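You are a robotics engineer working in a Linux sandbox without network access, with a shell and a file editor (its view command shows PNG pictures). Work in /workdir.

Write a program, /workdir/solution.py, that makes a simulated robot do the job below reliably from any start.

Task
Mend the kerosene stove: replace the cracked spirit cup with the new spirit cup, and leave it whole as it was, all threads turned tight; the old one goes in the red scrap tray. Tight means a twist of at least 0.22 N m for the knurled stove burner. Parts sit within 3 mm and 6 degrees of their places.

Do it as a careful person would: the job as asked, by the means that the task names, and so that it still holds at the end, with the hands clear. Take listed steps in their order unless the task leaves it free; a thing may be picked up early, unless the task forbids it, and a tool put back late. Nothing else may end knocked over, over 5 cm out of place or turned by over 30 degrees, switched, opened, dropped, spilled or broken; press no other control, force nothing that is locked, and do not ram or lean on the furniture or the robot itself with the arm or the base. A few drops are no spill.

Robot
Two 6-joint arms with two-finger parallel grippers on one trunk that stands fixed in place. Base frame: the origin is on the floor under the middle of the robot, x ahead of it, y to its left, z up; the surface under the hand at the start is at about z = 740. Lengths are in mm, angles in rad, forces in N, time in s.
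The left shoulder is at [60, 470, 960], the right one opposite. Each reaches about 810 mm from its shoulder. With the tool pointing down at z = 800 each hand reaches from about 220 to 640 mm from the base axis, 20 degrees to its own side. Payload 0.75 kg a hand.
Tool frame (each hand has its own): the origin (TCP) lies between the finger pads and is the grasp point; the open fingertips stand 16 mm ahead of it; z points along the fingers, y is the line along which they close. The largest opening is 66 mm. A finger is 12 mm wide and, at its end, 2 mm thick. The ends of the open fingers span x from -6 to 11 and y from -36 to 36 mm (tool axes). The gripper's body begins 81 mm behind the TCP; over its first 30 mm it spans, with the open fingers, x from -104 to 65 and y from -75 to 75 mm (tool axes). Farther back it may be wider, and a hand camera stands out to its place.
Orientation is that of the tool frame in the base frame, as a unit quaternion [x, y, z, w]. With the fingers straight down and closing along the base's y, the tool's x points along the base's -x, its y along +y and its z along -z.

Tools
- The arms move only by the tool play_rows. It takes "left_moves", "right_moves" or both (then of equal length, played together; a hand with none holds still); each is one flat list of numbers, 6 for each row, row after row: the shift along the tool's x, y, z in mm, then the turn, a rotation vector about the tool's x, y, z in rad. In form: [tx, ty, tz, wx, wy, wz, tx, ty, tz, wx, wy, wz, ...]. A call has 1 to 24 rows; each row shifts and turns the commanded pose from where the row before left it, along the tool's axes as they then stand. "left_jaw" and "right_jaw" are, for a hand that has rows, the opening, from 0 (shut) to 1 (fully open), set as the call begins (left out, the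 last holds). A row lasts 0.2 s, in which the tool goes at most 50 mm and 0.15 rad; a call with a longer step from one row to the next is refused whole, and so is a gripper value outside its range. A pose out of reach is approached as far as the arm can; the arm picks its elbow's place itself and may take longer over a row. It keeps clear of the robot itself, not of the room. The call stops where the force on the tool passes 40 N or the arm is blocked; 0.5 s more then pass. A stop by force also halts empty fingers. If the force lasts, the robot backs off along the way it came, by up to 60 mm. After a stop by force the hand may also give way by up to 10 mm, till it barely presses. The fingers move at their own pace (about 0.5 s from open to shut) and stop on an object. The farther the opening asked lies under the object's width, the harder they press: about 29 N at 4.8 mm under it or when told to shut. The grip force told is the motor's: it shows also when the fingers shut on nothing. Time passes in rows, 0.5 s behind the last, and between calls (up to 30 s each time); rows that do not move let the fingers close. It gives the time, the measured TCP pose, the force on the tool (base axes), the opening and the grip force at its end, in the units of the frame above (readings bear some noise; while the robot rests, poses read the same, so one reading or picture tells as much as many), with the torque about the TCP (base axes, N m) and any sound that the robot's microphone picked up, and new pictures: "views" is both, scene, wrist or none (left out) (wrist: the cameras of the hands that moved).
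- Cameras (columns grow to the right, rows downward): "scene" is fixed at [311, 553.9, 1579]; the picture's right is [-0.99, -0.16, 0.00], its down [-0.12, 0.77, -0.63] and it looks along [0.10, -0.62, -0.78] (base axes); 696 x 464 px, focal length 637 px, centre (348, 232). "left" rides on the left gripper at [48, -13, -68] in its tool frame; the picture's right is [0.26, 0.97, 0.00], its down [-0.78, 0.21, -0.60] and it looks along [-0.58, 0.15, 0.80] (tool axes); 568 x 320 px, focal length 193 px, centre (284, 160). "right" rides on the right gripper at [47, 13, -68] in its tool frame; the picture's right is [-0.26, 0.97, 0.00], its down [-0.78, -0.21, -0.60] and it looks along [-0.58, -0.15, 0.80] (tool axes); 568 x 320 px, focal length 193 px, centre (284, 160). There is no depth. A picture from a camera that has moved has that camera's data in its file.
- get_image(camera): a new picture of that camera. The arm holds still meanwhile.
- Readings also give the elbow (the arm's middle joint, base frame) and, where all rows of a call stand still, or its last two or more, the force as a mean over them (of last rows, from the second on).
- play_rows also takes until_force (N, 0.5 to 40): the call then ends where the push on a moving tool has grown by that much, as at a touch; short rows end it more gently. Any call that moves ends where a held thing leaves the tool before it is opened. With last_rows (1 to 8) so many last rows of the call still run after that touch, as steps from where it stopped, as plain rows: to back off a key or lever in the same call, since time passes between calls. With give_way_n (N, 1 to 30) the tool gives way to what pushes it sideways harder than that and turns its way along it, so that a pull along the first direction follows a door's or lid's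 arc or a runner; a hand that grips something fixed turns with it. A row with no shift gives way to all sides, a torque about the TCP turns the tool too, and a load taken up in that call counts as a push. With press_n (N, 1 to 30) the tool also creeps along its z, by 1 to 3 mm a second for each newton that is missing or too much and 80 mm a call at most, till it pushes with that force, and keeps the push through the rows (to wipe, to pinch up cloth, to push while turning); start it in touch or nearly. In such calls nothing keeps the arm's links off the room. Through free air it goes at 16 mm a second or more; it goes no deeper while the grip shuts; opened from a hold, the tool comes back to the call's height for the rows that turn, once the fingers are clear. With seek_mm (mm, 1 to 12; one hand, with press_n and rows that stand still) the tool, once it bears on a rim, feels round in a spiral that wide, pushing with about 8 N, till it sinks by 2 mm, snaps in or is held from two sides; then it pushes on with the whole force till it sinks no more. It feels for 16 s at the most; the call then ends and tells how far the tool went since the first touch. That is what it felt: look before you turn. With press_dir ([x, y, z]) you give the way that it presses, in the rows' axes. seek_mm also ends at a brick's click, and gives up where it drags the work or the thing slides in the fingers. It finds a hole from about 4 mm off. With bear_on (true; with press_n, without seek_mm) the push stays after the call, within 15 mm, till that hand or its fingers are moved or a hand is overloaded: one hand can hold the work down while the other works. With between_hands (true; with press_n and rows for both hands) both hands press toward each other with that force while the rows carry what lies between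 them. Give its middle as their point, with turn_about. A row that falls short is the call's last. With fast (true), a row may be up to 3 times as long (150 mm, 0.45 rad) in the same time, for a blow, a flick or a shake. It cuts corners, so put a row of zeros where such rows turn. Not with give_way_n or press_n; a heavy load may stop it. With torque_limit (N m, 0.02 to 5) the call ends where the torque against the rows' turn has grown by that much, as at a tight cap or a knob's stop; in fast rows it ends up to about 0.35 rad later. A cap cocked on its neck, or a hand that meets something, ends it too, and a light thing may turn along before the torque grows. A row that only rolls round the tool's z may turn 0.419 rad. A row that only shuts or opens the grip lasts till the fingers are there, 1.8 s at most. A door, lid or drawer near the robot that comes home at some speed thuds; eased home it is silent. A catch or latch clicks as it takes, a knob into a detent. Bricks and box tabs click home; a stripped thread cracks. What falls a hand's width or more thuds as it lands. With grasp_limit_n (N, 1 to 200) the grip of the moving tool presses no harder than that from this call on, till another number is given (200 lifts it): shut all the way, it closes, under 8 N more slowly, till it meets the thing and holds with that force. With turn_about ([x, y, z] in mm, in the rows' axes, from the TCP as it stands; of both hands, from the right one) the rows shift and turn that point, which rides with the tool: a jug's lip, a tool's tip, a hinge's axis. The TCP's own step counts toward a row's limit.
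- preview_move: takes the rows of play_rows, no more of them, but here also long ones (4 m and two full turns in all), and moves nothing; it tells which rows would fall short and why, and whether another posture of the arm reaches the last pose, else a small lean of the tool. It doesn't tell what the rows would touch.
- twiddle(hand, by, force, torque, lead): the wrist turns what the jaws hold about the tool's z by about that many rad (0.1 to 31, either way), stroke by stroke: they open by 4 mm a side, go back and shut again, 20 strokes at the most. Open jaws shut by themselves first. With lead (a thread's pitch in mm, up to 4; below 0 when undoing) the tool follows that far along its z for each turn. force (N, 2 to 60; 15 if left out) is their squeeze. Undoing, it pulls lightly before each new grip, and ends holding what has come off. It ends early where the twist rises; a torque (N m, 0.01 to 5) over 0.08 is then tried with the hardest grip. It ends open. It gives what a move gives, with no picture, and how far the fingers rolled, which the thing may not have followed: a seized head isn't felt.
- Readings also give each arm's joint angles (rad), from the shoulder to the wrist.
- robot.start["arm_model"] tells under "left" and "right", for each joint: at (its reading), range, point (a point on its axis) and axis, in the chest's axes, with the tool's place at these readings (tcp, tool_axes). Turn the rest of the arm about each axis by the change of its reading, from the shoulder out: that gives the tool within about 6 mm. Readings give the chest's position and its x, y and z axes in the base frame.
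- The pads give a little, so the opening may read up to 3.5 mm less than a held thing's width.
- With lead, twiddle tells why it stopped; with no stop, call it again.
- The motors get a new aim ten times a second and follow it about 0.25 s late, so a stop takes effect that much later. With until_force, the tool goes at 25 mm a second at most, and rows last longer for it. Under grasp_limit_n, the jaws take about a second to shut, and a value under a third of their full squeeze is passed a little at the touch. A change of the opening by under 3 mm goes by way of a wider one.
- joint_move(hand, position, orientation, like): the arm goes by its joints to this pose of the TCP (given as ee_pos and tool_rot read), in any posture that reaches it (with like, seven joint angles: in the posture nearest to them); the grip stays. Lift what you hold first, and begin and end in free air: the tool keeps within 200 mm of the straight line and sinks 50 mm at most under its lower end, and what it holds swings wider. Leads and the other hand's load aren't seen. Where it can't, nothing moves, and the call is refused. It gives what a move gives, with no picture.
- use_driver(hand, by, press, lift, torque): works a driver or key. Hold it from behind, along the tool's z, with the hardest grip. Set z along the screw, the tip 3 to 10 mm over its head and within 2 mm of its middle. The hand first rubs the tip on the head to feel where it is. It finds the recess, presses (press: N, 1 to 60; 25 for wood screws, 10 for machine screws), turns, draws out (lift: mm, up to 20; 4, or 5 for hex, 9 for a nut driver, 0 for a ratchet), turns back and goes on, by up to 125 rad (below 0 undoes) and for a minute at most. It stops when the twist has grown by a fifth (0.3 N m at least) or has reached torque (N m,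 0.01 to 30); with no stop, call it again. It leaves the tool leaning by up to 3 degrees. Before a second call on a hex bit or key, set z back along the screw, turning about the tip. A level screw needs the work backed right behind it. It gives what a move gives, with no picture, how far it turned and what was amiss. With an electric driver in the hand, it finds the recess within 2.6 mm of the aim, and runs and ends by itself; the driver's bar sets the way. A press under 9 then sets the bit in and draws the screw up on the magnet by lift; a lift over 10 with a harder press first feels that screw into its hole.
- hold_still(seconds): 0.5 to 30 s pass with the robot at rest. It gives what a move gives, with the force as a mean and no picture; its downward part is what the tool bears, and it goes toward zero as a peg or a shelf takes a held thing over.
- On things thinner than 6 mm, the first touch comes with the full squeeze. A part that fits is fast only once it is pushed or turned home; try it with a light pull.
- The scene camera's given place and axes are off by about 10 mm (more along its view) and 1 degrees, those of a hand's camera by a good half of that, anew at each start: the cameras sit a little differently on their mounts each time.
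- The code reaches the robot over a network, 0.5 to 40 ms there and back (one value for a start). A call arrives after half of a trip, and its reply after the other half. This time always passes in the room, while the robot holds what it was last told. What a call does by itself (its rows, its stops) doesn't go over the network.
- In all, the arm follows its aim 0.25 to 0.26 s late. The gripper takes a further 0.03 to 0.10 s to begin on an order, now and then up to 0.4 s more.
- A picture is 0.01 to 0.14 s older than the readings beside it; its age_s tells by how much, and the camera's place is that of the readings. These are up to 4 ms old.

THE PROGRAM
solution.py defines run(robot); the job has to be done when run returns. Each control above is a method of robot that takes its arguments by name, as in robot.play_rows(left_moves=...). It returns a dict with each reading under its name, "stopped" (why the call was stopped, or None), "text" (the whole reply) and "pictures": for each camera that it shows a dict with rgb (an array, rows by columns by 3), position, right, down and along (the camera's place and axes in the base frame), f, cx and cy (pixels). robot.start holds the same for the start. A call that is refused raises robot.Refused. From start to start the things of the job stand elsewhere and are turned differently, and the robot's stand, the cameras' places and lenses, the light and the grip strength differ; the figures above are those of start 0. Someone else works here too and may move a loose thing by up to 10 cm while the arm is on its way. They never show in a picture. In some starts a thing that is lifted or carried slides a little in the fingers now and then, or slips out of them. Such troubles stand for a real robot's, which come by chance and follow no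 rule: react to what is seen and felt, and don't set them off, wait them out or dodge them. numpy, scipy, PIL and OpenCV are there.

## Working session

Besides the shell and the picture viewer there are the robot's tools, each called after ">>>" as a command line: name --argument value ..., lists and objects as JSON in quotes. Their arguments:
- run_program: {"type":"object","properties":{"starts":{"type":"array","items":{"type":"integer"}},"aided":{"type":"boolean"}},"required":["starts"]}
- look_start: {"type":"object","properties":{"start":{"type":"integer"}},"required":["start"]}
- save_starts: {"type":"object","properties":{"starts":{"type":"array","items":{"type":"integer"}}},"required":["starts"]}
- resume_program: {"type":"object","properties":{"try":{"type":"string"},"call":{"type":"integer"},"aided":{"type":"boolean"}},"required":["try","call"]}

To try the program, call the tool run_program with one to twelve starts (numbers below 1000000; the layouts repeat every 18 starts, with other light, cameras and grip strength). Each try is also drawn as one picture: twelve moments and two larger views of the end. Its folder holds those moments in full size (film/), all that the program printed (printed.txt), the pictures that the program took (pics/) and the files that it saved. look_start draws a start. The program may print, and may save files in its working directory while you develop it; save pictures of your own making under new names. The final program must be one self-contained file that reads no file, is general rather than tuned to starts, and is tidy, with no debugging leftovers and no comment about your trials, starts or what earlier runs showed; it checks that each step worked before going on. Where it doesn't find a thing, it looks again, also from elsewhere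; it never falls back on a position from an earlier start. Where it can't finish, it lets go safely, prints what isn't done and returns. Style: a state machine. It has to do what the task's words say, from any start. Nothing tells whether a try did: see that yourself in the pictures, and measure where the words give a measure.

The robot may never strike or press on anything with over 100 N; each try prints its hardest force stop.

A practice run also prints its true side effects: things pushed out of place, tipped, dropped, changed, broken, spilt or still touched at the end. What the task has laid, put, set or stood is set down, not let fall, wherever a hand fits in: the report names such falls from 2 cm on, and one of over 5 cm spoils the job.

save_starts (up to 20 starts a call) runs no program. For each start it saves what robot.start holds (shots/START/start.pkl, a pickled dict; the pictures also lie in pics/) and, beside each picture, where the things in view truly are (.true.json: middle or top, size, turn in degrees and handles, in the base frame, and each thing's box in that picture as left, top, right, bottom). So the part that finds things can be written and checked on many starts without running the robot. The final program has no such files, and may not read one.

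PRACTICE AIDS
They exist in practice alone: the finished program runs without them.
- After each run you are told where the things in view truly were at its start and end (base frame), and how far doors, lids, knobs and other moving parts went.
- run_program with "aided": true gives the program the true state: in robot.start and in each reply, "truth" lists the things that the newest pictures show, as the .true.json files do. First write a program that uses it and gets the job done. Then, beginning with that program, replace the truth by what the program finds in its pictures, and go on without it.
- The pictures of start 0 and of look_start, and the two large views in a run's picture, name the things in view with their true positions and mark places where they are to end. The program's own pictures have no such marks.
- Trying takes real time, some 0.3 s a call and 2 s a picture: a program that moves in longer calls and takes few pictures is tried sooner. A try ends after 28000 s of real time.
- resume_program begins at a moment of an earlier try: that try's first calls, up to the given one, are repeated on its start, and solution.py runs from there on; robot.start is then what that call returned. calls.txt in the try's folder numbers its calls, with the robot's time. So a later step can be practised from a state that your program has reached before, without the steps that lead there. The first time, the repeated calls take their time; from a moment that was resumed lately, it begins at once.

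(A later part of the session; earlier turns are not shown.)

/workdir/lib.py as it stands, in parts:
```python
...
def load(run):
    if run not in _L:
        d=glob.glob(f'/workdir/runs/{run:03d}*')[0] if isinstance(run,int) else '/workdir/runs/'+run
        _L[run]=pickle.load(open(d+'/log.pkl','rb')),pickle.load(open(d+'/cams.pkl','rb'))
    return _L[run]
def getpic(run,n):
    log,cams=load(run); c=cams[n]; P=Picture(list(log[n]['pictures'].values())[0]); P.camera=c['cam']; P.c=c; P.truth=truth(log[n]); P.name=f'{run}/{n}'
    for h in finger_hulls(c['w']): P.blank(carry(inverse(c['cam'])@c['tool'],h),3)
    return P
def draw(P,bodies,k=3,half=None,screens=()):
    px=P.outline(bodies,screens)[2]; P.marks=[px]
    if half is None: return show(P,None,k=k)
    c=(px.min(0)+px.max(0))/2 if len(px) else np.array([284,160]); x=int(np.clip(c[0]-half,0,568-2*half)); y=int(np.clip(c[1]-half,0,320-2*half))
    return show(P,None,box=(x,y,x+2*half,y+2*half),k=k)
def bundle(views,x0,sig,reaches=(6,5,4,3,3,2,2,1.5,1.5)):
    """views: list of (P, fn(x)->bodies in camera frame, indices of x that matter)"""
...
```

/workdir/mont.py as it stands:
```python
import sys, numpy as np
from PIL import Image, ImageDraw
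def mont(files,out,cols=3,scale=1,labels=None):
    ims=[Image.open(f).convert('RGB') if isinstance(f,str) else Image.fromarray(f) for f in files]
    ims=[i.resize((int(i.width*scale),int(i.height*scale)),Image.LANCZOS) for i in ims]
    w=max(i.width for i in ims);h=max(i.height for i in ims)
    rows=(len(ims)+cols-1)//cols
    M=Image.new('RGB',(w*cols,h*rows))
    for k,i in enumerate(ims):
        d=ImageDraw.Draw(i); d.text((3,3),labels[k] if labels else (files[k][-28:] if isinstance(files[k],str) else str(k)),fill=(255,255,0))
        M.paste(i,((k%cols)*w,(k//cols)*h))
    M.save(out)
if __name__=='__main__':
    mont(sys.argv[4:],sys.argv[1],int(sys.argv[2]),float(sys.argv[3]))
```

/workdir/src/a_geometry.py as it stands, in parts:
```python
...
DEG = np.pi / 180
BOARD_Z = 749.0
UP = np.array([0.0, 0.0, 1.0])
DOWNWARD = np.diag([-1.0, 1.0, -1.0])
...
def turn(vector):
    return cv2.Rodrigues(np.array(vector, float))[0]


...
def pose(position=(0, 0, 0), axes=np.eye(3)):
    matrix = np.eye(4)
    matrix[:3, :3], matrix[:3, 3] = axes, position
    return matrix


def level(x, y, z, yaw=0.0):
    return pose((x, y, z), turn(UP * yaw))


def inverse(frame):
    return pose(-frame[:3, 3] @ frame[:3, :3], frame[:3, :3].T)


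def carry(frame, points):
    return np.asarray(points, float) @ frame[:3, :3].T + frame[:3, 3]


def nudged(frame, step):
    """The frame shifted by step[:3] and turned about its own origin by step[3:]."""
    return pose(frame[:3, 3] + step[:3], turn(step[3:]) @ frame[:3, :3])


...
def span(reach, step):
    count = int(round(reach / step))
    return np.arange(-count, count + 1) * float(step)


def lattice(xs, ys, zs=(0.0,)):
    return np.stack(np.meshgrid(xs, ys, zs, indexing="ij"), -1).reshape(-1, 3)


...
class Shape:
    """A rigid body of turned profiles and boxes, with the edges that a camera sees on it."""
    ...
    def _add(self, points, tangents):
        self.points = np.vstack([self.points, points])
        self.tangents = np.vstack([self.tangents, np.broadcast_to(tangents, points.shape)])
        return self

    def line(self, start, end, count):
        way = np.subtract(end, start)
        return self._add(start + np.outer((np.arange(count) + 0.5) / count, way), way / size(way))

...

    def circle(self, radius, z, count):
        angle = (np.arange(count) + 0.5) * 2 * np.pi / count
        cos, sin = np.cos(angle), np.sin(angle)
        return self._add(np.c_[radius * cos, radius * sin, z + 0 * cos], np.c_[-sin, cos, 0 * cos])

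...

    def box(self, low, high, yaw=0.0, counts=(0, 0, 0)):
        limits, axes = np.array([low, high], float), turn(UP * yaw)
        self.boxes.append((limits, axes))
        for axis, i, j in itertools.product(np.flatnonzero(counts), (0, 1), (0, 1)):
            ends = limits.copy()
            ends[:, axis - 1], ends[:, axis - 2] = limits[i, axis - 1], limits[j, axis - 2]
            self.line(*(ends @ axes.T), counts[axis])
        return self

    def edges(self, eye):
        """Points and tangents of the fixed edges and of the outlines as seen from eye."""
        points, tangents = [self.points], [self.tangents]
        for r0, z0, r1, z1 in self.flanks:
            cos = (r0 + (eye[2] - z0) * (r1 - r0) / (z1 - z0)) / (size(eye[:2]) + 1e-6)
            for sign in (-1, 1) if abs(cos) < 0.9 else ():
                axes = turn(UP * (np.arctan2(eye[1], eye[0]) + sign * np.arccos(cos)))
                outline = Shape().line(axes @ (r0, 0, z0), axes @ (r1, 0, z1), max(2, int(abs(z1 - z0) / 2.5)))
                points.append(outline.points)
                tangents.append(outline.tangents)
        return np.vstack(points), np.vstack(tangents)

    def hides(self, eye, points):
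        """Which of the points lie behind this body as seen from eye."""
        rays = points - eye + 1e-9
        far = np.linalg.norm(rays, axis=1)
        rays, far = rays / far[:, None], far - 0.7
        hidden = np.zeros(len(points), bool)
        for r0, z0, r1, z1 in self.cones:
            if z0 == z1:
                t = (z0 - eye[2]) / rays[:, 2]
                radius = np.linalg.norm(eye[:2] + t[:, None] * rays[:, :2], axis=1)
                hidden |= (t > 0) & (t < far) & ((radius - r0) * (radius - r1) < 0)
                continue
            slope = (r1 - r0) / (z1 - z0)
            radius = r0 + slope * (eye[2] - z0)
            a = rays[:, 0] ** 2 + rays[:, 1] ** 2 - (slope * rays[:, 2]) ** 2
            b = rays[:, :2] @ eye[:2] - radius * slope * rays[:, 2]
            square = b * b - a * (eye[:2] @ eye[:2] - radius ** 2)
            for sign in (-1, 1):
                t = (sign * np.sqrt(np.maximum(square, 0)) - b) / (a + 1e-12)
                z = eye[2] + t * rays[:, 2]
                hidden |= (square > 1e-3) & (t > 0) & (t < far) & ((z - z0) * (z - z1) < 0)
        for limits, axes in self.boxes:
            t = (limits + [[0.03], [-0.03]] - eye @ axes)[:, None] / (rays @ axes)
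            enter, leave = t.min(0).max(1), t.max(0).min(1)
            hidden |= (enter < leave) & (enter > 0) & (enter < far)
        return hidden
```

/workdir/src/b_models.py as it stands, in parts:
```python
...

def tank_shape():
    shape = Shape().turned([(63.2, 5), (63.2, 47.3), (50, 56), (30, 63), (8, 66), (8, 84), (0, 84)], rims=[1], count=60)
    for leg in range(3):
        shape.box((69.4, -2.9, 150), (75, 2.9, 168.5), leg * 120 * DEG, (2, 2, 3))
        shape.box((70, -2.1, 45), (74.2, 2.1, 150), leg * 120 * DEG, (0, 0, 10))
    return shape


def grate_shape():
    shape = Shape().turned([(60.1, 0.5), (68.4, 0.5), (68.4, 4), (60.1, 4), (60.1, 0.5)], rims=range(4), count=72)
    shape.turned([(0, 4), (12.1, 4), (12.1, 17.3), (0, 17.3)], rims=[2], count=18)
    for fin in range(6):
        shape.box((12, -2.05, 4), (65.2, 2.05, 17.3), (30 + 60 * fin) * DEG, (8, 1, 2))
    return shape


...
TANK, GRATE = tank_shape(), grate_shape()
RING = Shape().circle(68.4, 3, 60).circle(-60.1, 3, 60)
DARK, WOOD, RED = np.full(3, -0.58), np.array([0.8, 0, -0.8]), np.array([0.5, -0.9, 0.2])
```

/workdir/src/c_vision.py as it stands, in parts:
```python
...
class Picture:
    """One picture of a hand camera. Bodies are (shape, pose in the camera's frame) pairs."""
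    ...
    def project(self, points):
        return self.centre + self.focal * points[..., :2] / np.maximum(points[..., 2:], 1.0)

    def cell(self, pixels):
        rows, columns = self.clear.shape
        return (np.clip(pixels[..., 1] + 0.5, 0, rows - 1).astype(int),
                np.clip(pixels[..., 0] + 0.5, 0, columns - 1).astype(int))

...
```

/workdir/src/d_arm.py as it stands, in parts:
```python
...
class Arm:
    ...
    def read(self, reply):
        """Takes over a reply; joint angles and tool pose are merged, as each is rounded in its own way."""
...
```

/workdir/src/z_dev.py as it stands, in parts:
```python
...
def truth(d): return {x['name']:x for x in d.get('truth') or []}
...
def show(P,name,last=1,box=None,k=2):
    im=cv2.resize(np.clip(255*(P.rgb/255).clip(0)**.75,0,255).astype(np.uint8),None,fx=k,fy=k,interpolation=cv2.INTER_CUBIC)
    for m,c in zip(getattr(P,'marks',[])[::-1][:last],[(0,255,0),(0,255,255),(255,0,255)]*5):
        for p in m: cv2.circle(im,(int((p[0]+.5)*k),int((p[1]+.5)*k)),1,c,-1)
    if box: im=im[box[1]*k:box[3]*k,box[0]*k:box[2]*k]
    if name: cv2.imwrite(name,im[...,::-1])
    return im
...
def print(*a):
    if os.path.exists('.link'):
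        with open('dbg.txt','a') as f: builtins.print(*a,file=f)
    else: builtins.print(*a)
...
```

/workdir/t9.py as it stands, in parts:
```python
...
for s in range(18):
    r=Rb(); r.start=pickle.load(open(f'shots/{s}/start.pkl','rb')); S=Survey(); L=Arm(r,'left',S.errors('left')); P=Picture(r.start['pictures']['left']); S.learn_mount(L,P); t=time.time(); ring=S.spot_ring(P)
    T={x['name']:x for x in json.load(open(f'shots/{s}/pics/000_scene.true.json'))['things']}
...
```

View /workdir/v/a.png

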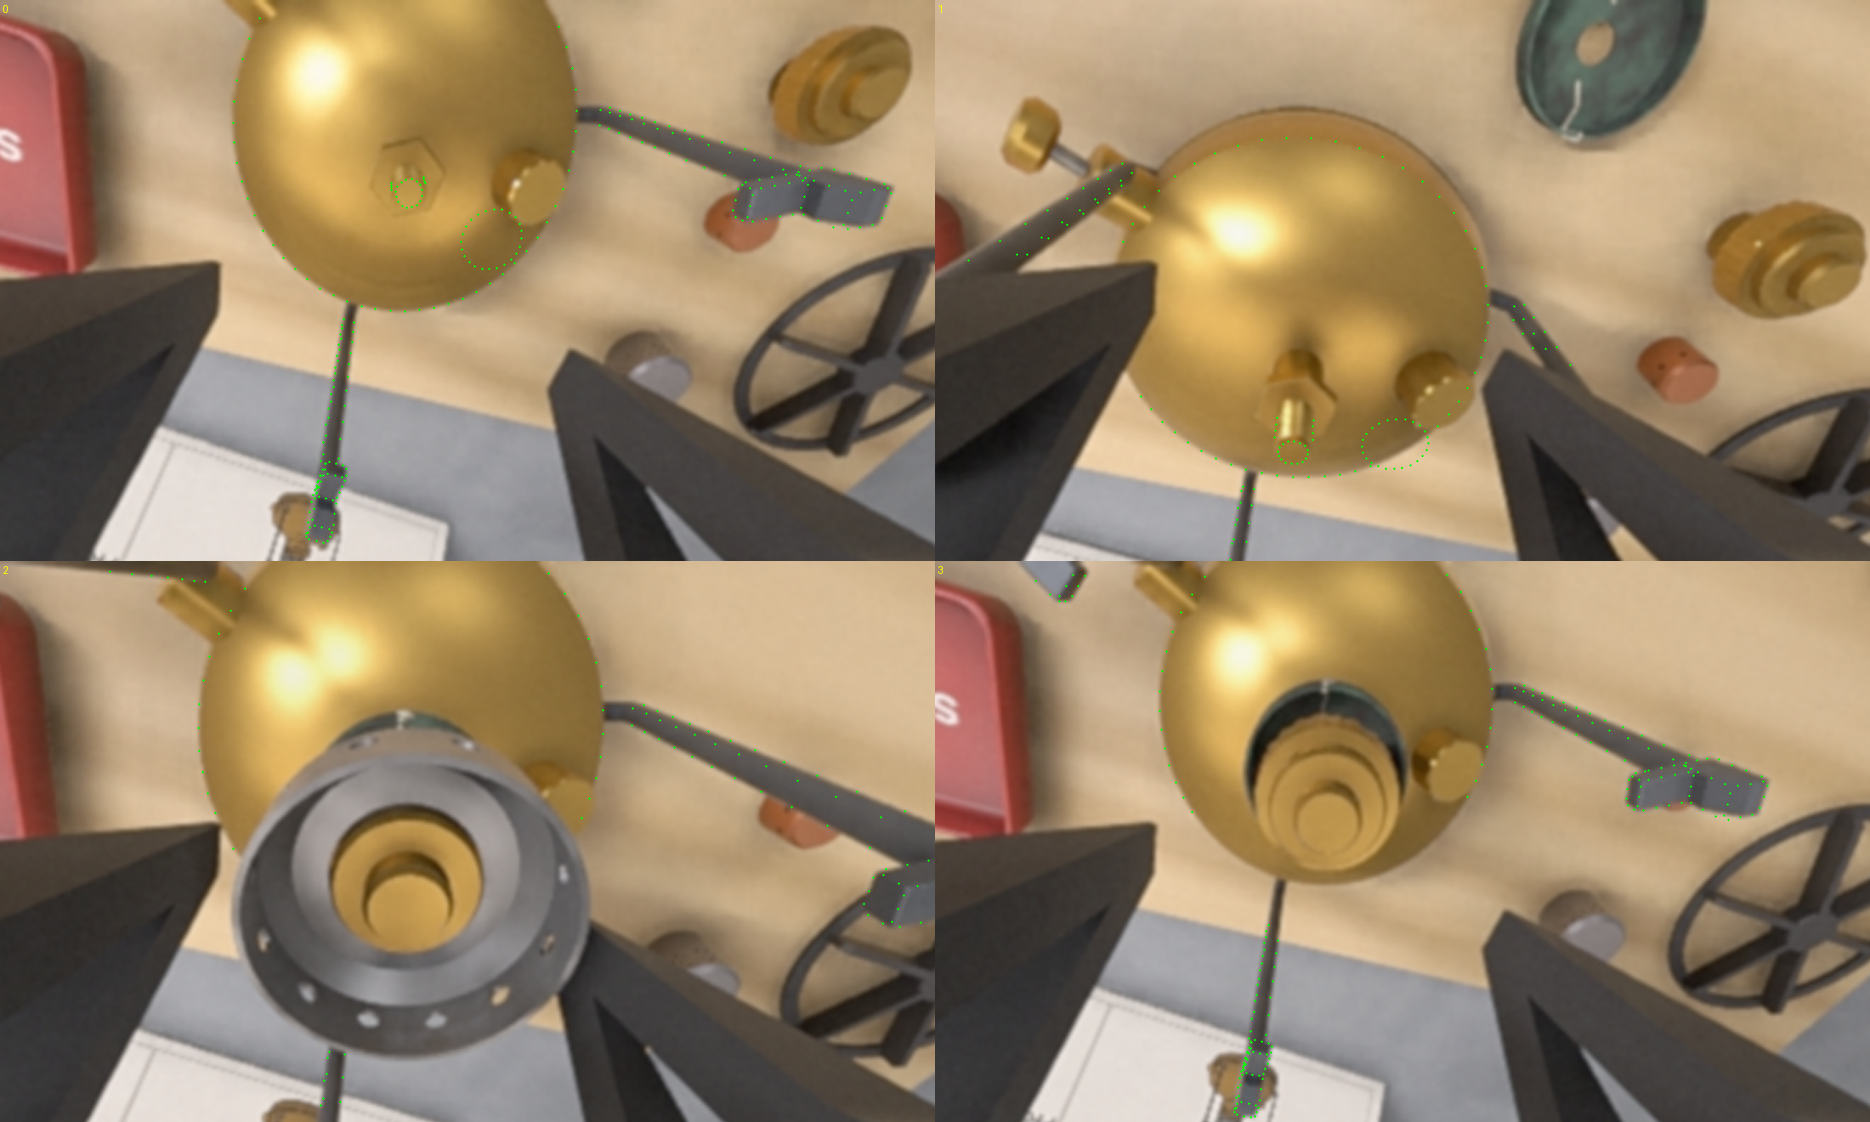

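```bash
cd /workdir && python3 - <<'E'
s=open('src/a_geometry.py').read()
a=s.index("    def circle(self"); b=s.index("    def box(self")
s=s[:a]+'''    def circle(self, radius, z, count, at=ORIGIN):
        angle = (np.arange(count) + 0.5) * 2 * np.pi / count
        cos, sin = np.cos(angle), np.sin(angle)
        return self._add(np.c_[radius * cos, radius * sin, z + 0 * cos] + at, np.c_[-sin, cos, 0 * cos])

    def turned(self, profile, rims=(), flanks=(), spacing=2.5, at=ORIGIN):
        """A profile of (radius, z) pairs; rims and flanks name its corners and sides that show."""
        sides = [(at, *a, *b) for a, b in zip(profile, profile[1:])]
        self.cones += sides
        self.flanks += [(*sides[i], spacing) for i in flanks]
        for i in rims:
            self.circle(*profile[i], max(12, int(2 * np.pi * profile[i][0] / spacing)), at)
        return self

'''+s[b:]
a=s.index("    def edges(self"); b=s.index("        for limits, axes in self.boxes:")
s=s[:a]+'''    def edges(self, eye):
        """Points and tangents of the fixed edges and of the outlines as seen from eye."""
        seen = Shape()._add(self.points, self.tangents)
        for at, r0, z0, r1, z1, spacing in self.flanks:
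            x, y, z = eye - at
            cos = (r0 + (z - z0) * (r1 - r0) / (z1 - z0)) / (np.hypot(x, y) + 1e-6)
            for sign in (-1, 1) if abs(cos) < 0.9 else ():
                axes = turn(UP * (np.arctan2(y, x) + sign * np.arccos(cos)))
                seen.line(at + axes @ (r0, 0, z0), at + axes @ (r1, 0, z1), max(2, int(abs(z1 - z0) / spacing)))
        return seen.points, seen.tangents

    def hides(self, eye, points):
        """Which of the points lie behind this body as seen from eye."""
        rays = points - eye + 1e-9
        far = np.linalg.norm(rays, axis=1)
        rays, far = rays / far[:, None], far - 0.7
        hidden = np.zeros(len(points), bool)
        for at, r0, z0, r1, z1 in self.cones:
            aside = (eye - at)[:2]
            if z0 == z1:
                t = (z0 - eye[2]) / rays[:, 2]
                radius = np.linalg.norm(aside + t[:, None] * rays[:, :2], axis=1)
                hidden |= (t > 0) & (t < far) & ((radius - r0) * (radius - r1) < 0)
                continue
            slope = (r1 - r0) / (z1 - z0)
            radius = r0 + slope * (eye[2] - z0)
            a = rays[:, 0] ** 2 + rays[:, 1] ** 2 - (slope * rays[:, 2]) ** 2
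            b = rays[:, :2] @ aside - radius * slope * rays[:, 2]
            square = b * b - a * (aside @ aside - radius ** 2)
            for sign in (-1, 1):
                t = (sign * np.sqrt(np.maximum(square, 0)) - b) / (a + 1e-12)
                z = eye[2] + t * rays[:, 2]
                hidden |= (square > 1e-3) & (t > 0) & (t < far) & ((z - z0) * (z - z1) < 0)
'''+s[b:]
s=s.replace("UP = np.array([0.0, 0.0, 1.0])","ORIGIN, UP = np.zeros(3), np.array([0.0, 0.0, 1.0])")
open('src/a_geometry.py','w').write(s)
E
cat > s2.py <<'E'
from lib import *
def mk(p):
    s=Shape().turned([(p[20],p[21]),(p[0], 5), (p[0], p[1]), (50, 56), (30, 63), (7, 66), (7, 79),(11,79),(11,84),(p[12],84),(p[12],p[13]),(p[14],p[15]),(0,p[15])], rims=[0,2], spacing=6)
    s.turned([(p[12],87),(p[12],p[13]),(p[14],p[15])],[2],[0],2)
    s.turned([(p[18],58),(p[18],p[19]),(0,p[19])],[1],[],3,at=np.array([p[16],p[17],0]))
    for leg in range(3):
        a=leg * 120 * DEG
        s.box((p[2], -p[3], p[4]), (p[5], p[3], p[6]), a, (2, 2, 3))
        s.box((p[7], -p[3], p[11]), (p[2], p[3], p[8]), a, (3, 2, 0))
        s.turned([(p[10],48),(p[10],p[4])],[],[0],9,at=turn(UP*a)[:,0]*p[9])
    return s
p0=[63.2,47.1,69.5,2.9,153.7,75.2,168.5,60.3,158.3,72.3,2.6,153.7, 5,100.7,3.85,102, -2,45,10.5,72,64,1]
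n=len(p0); views=[]; x0=list(p0); sig=[.7]*n; sig[4]=sig[7]=sig[11]=sig[15]=2; sig[16:20]=[3,3,1,3]
for r,c in [(12,72),(12,70),(12,67),(12,38),(12,33),(8,51),(8,23),(8,31),(7,51),(7,49),(7,34),(12,3),(10,3),(8,48),(7,28)]:
    P=getpic(r,c); k=len(x0); x0+=[0]*6
    t=P.truth['brass stove tank']; a=(t['yaw']+90)*DEG
    F=level(t['centre'][0]+.6,t['centre'][1]-10.5,BOARD_Z,a-.02)@pose((-4.5,12,0)); sig+=[1,1,.3,.002,.002,.01]
    def fn(x,P=P,F=F,k=k,stud=r==12 and c>30):
        T=inverse(P.camera)@nudged(F,x[k:k+6]); B=[(mk(x[:n]),T)]
        return B if stud else B+[(Shape().turned([(0,84),(25,84),(30,142),(0,155)]),T)]
    views.append((P,fn,list(range(n))+list(range(k,k+6))))
x,s=bundle(views,np.array(x0,float),np.array(sig)); print(x[:n]),print(s[:n])
mont([draw(P,fn(x),3)[:660,400:1500] for P,fn,_ in (views[0],views[2])],'v/a.png',2,.8)
E
python3 s2.py
```

```text
Traceback (most recent call last):
  File "/workdir/s2.py", line 1, in <module>
    from lib import *
  File "/workdir/lib.py", line 2, in <module>
    exec(''.join(open(f).read() for f in sorted(glob.glob('/workdir/src/*.py'))))
    ~~~~^^^^^^^^^^^^^^^^^^^^^^^^^^^^^^^^^^^^^^^^^^^^^^^^^^^^^^^^^^^^^^^^^^^^^^^^^
  File "<string>", line 216, in <module>
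  File "<string>", line 176, in tank_shape
TypeError: Shape.turned() got an unexpected keyword argument 'count'
```

View /workdir/v/a.png

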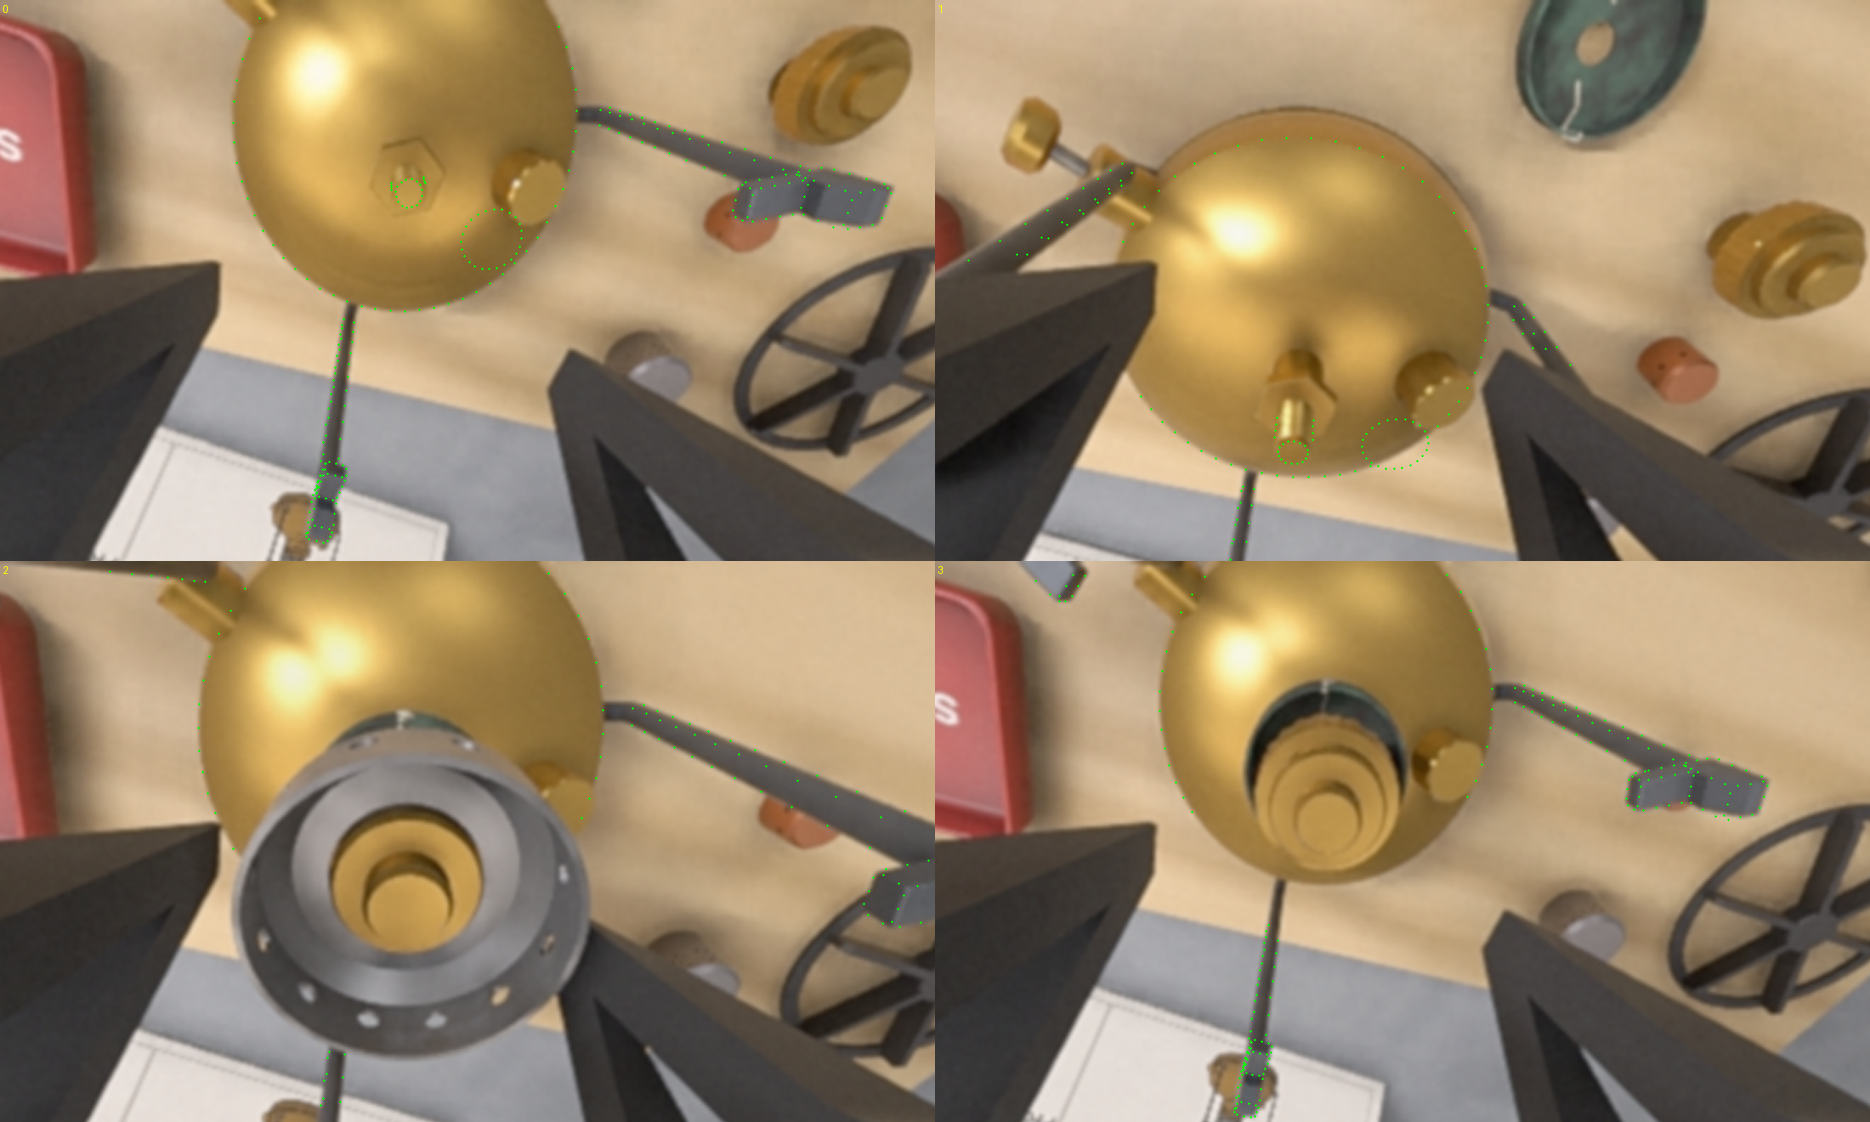

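```bash
cd /workdir && sed -i 's/rims=\[1\], count=60/rims=[1], spacing=6/; s/rims=range(4), count=72/rims=range(4), spacing=5.6/; s/rims=\[2\], count=18/rims=[2], spacing=4/' src/b_models.py && rm v/a.png; python3 s2.py
```

```text
12/72:162/200:0.31 12/70:162/186:0.29 12/67:130/177:0.34 12/38:161/201:0.28 12/33:142/190:0.39 8/51:110/137:0.32 8/23:115/142:0.35 8/31:114/140:0.34 7/51:137/171:0.29 7/49:150/191:0.43 7/34:117/149:0.30 12/3:112/147:0.26 10/3:82/92:0.32 8/48:74/109:0.48 7/28:148/192:0.45
[ 63.14  47.01  69.45   2.88 153.95  75.15 168.54  60.18 158.35  72.05   2.78 153.83   5.04 100.7    3.83 101.81  -7.63  44.91  10.31  69.24  65.78   1.74]
[0.12 0.33 0.15 0.03 0.24 0.16 0.16 0.12 0.16 0.14 0.02 0.18 0.1  0.7  0.08 0.3  0.14 0.17 0.1  0.45 0.18 0.61]
```

View /workdir/v/a.png

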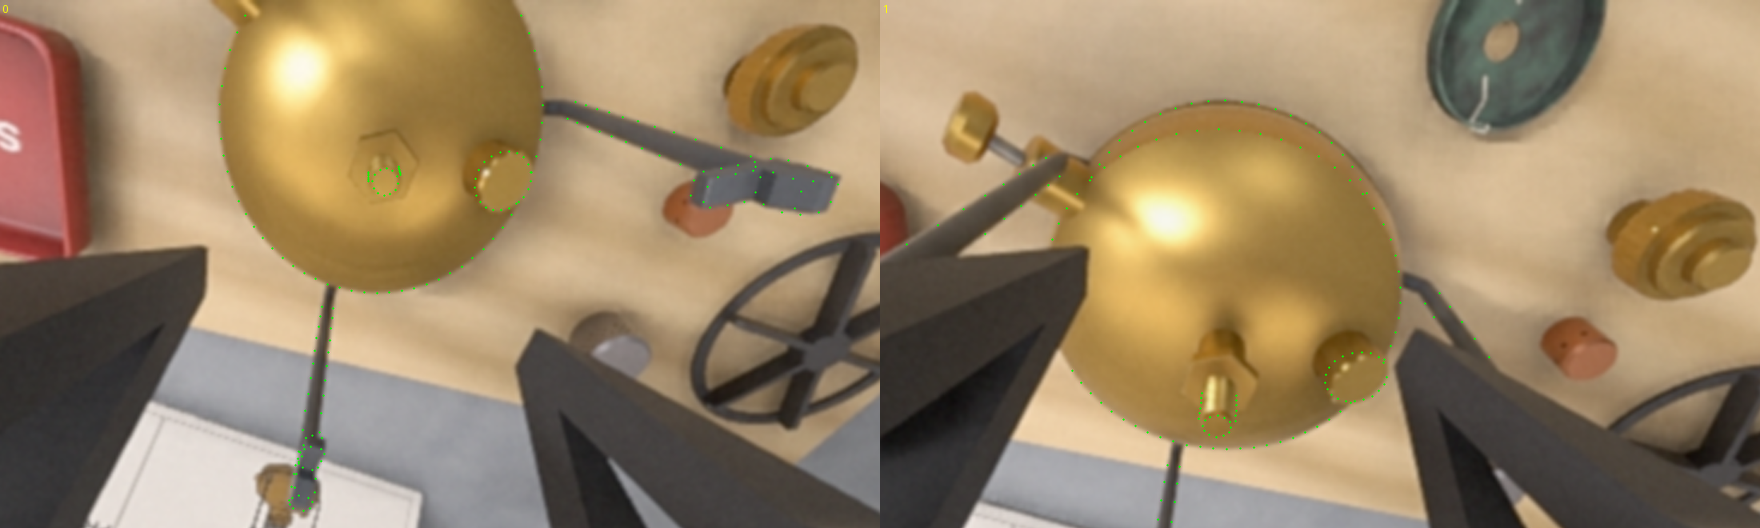

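```bash
cd /workdir && python3 - <<'E'
s=open('src/b_models.py').read()
a=s.index("def tank_shape"); b=s.index("def grate_shape")
s=s[:a]+'''def tank_shape():
    shape = Shape().turned([(63.2, 3), (63.2, 47), (50, 56), (30, 63), (7, 66), (7, 84)], rims=[1], spacing=6)
    shape.turned([(5, 86), (5, 100.7), (3.8, 101.8), (0, 101.8)], rims=[2], flanks=[0])
    for yaw in np.arange(3) * 120 * DEG:
        shape.turned([(2.8, 48), (2.8, 154)], flanks=[0], spacing=9, at=72 * turn(UP * yaw)[:, 0])
        shape.box((69.4, -2.9, 154), (75.1, 2.9, 168.5), yaw, (2, 2, 3))
        shape.box((60.2, -2.9, 154), (69.4, 2.9, 158.3), yaw, (3, 2, 0))
    return shape


'''+s[b:]
s=s.replace("RING = Shape()",'''CUP = Shape().turned([(5.6, 0), (24.7, 0), (25, 14), (23.8, 14), (23.4, 2.1), (5.6, 2.1), (5.6, 0)], [0, 1, 2, 3, 5], [1])
BURNER = Shape().turned([(0, 0), (9.5, 0), (9.5, 18.2), (18.7, 18.2), (18.7, 33.2), (15.1, 33.2), (15.1, 38.2),
                         (14.1, 39.8), (8.4, 39.8), (8.4, 45.2), (7.2, 47.2), (0, 47.2)], [1, *range(3, 11)], [1, 3])
COLLAR = Shape().turned([(15.5, 0), (24.5, 0), (29, 7), (29, 22.6), (27.7, 22.6), (27.7, 7.5), (23.7, 2.1), (15.5, 2.1),
                         (15.5, 0)], [0, 1, 2, 3, 4, 6, 7], [2], spacing=3)
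INNER_CAP = Shape().turned([(0, 0), (11.4, 0), (11.4, 20), (10.1, 22.5), (0, 22.5)], [1, 2, 3], [1], spacing=1.8)
OUTER_CAP = Shape().turned([(0, 0), (18.1, 0), (18.1, 29.2), (15.6, 32), (0, 32)], [1, 2, 3], [1])
RING = Shape()''')
open('src/b_models.py','w').write(s)
E
cat > s3.py <<'E'
from lib import *
def chroma(rgb): l=np.log(rgb+8); return np.stack([l[...,0]-l[...,1],l[...,1]-l[...,2],l[...,1]],-1)
ims=[]
for r,c in [(12,67),(12,72),(7,25)]:
    P=getpic(r,c); B=level(379.5,120,749,-.02); g=carry(inverse(P.camera)@B,lattice(span(140,10),span(370,10))); cell=P.cell(P.project(g)); ok=P.clear[cell]>0
    C=chroma(P.rgb); w=np.median(C[cell][ok],0); print(w); C-=w
    ims.append(np.clip(128+C[...,[0,1,2]]*[200,200,0],0,255).astype(np.uint8))
    if c==67:
        for n,(x,y) in dict(old=(1630,50),burner=(1800,250),burner2=(1765,255),inner=(1690,375),inner2=(1660,360),tank=(1350,250),tray=(945,270),grate=(1850,490),table=(1500,520)).items(): print(n,C[int(y/.85/3),int(((x-935)/.85+400)/3)])
    if c==72:
        for n,(x,y) in dict(outer=(660,375),outer2=(630,345),tray=(30,200),tray2=(80,150),shadow=(110,170),shadow2=(690,390)).items(): print(n,C[int(y/.85/3),int((x/.85+400)/3)])
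for s in (1,3,5,7,9,11):
    P=Picture(pickle.load(open(f'shots/{s}/start.pkl','rb'))['pictures']['right']); C=chroma(P.rgb); m=(C[...,0]+C[...,1]>.3)&(P.rgb[...,0]>120); w=np.median(C[m],0); print(w); C-=w
    ims.append(np.clip(128+C[...,[0,1,2]]*[200,200,0],0,255).astype(np.uint8))
mont(ims,'v/a.png',3,.85)
E
rm v/a.png; python3 s3.py
```

```text
[0.2  0.31 4.89]
old [-0.26 -0.23 -0.66]
burner [ 0.13  0.56 -0.36]
burner2 [ 0.22  0.7  -0.61]
inner [ 0.33  0.09 -0.41]
inner2 [ 0.46  0.42 -0.83]
tank [ 0.09  0.43 -0.21]
tray [ 0.07 -0.18 -0.41]
grate [-0.07 -0.24 -1.76]
table [0.02 0.07 0.11]
[0.2  0.3  4.84]
outer [-0.12 -0.29 -0.13]
outer2 [ 0.03 -0.06 -0.72]
tray [ 0.44 -0.27 -0.26]
tray2 [ 0.72  0.   -1.22]
shadow [ 0.03  0.04 -0.51]
shadow2 [-0.04 -0.1  -0.1 ]
[0.17 0.25 5.11]
[0.12 0.23 5.17]
[0.13 0.27 5.05]
[0.17 0.3  5.12]
[0.22 0.3  5.03]
[0.21 0.33 5.05]
[0.2  0.33 4.97]
```

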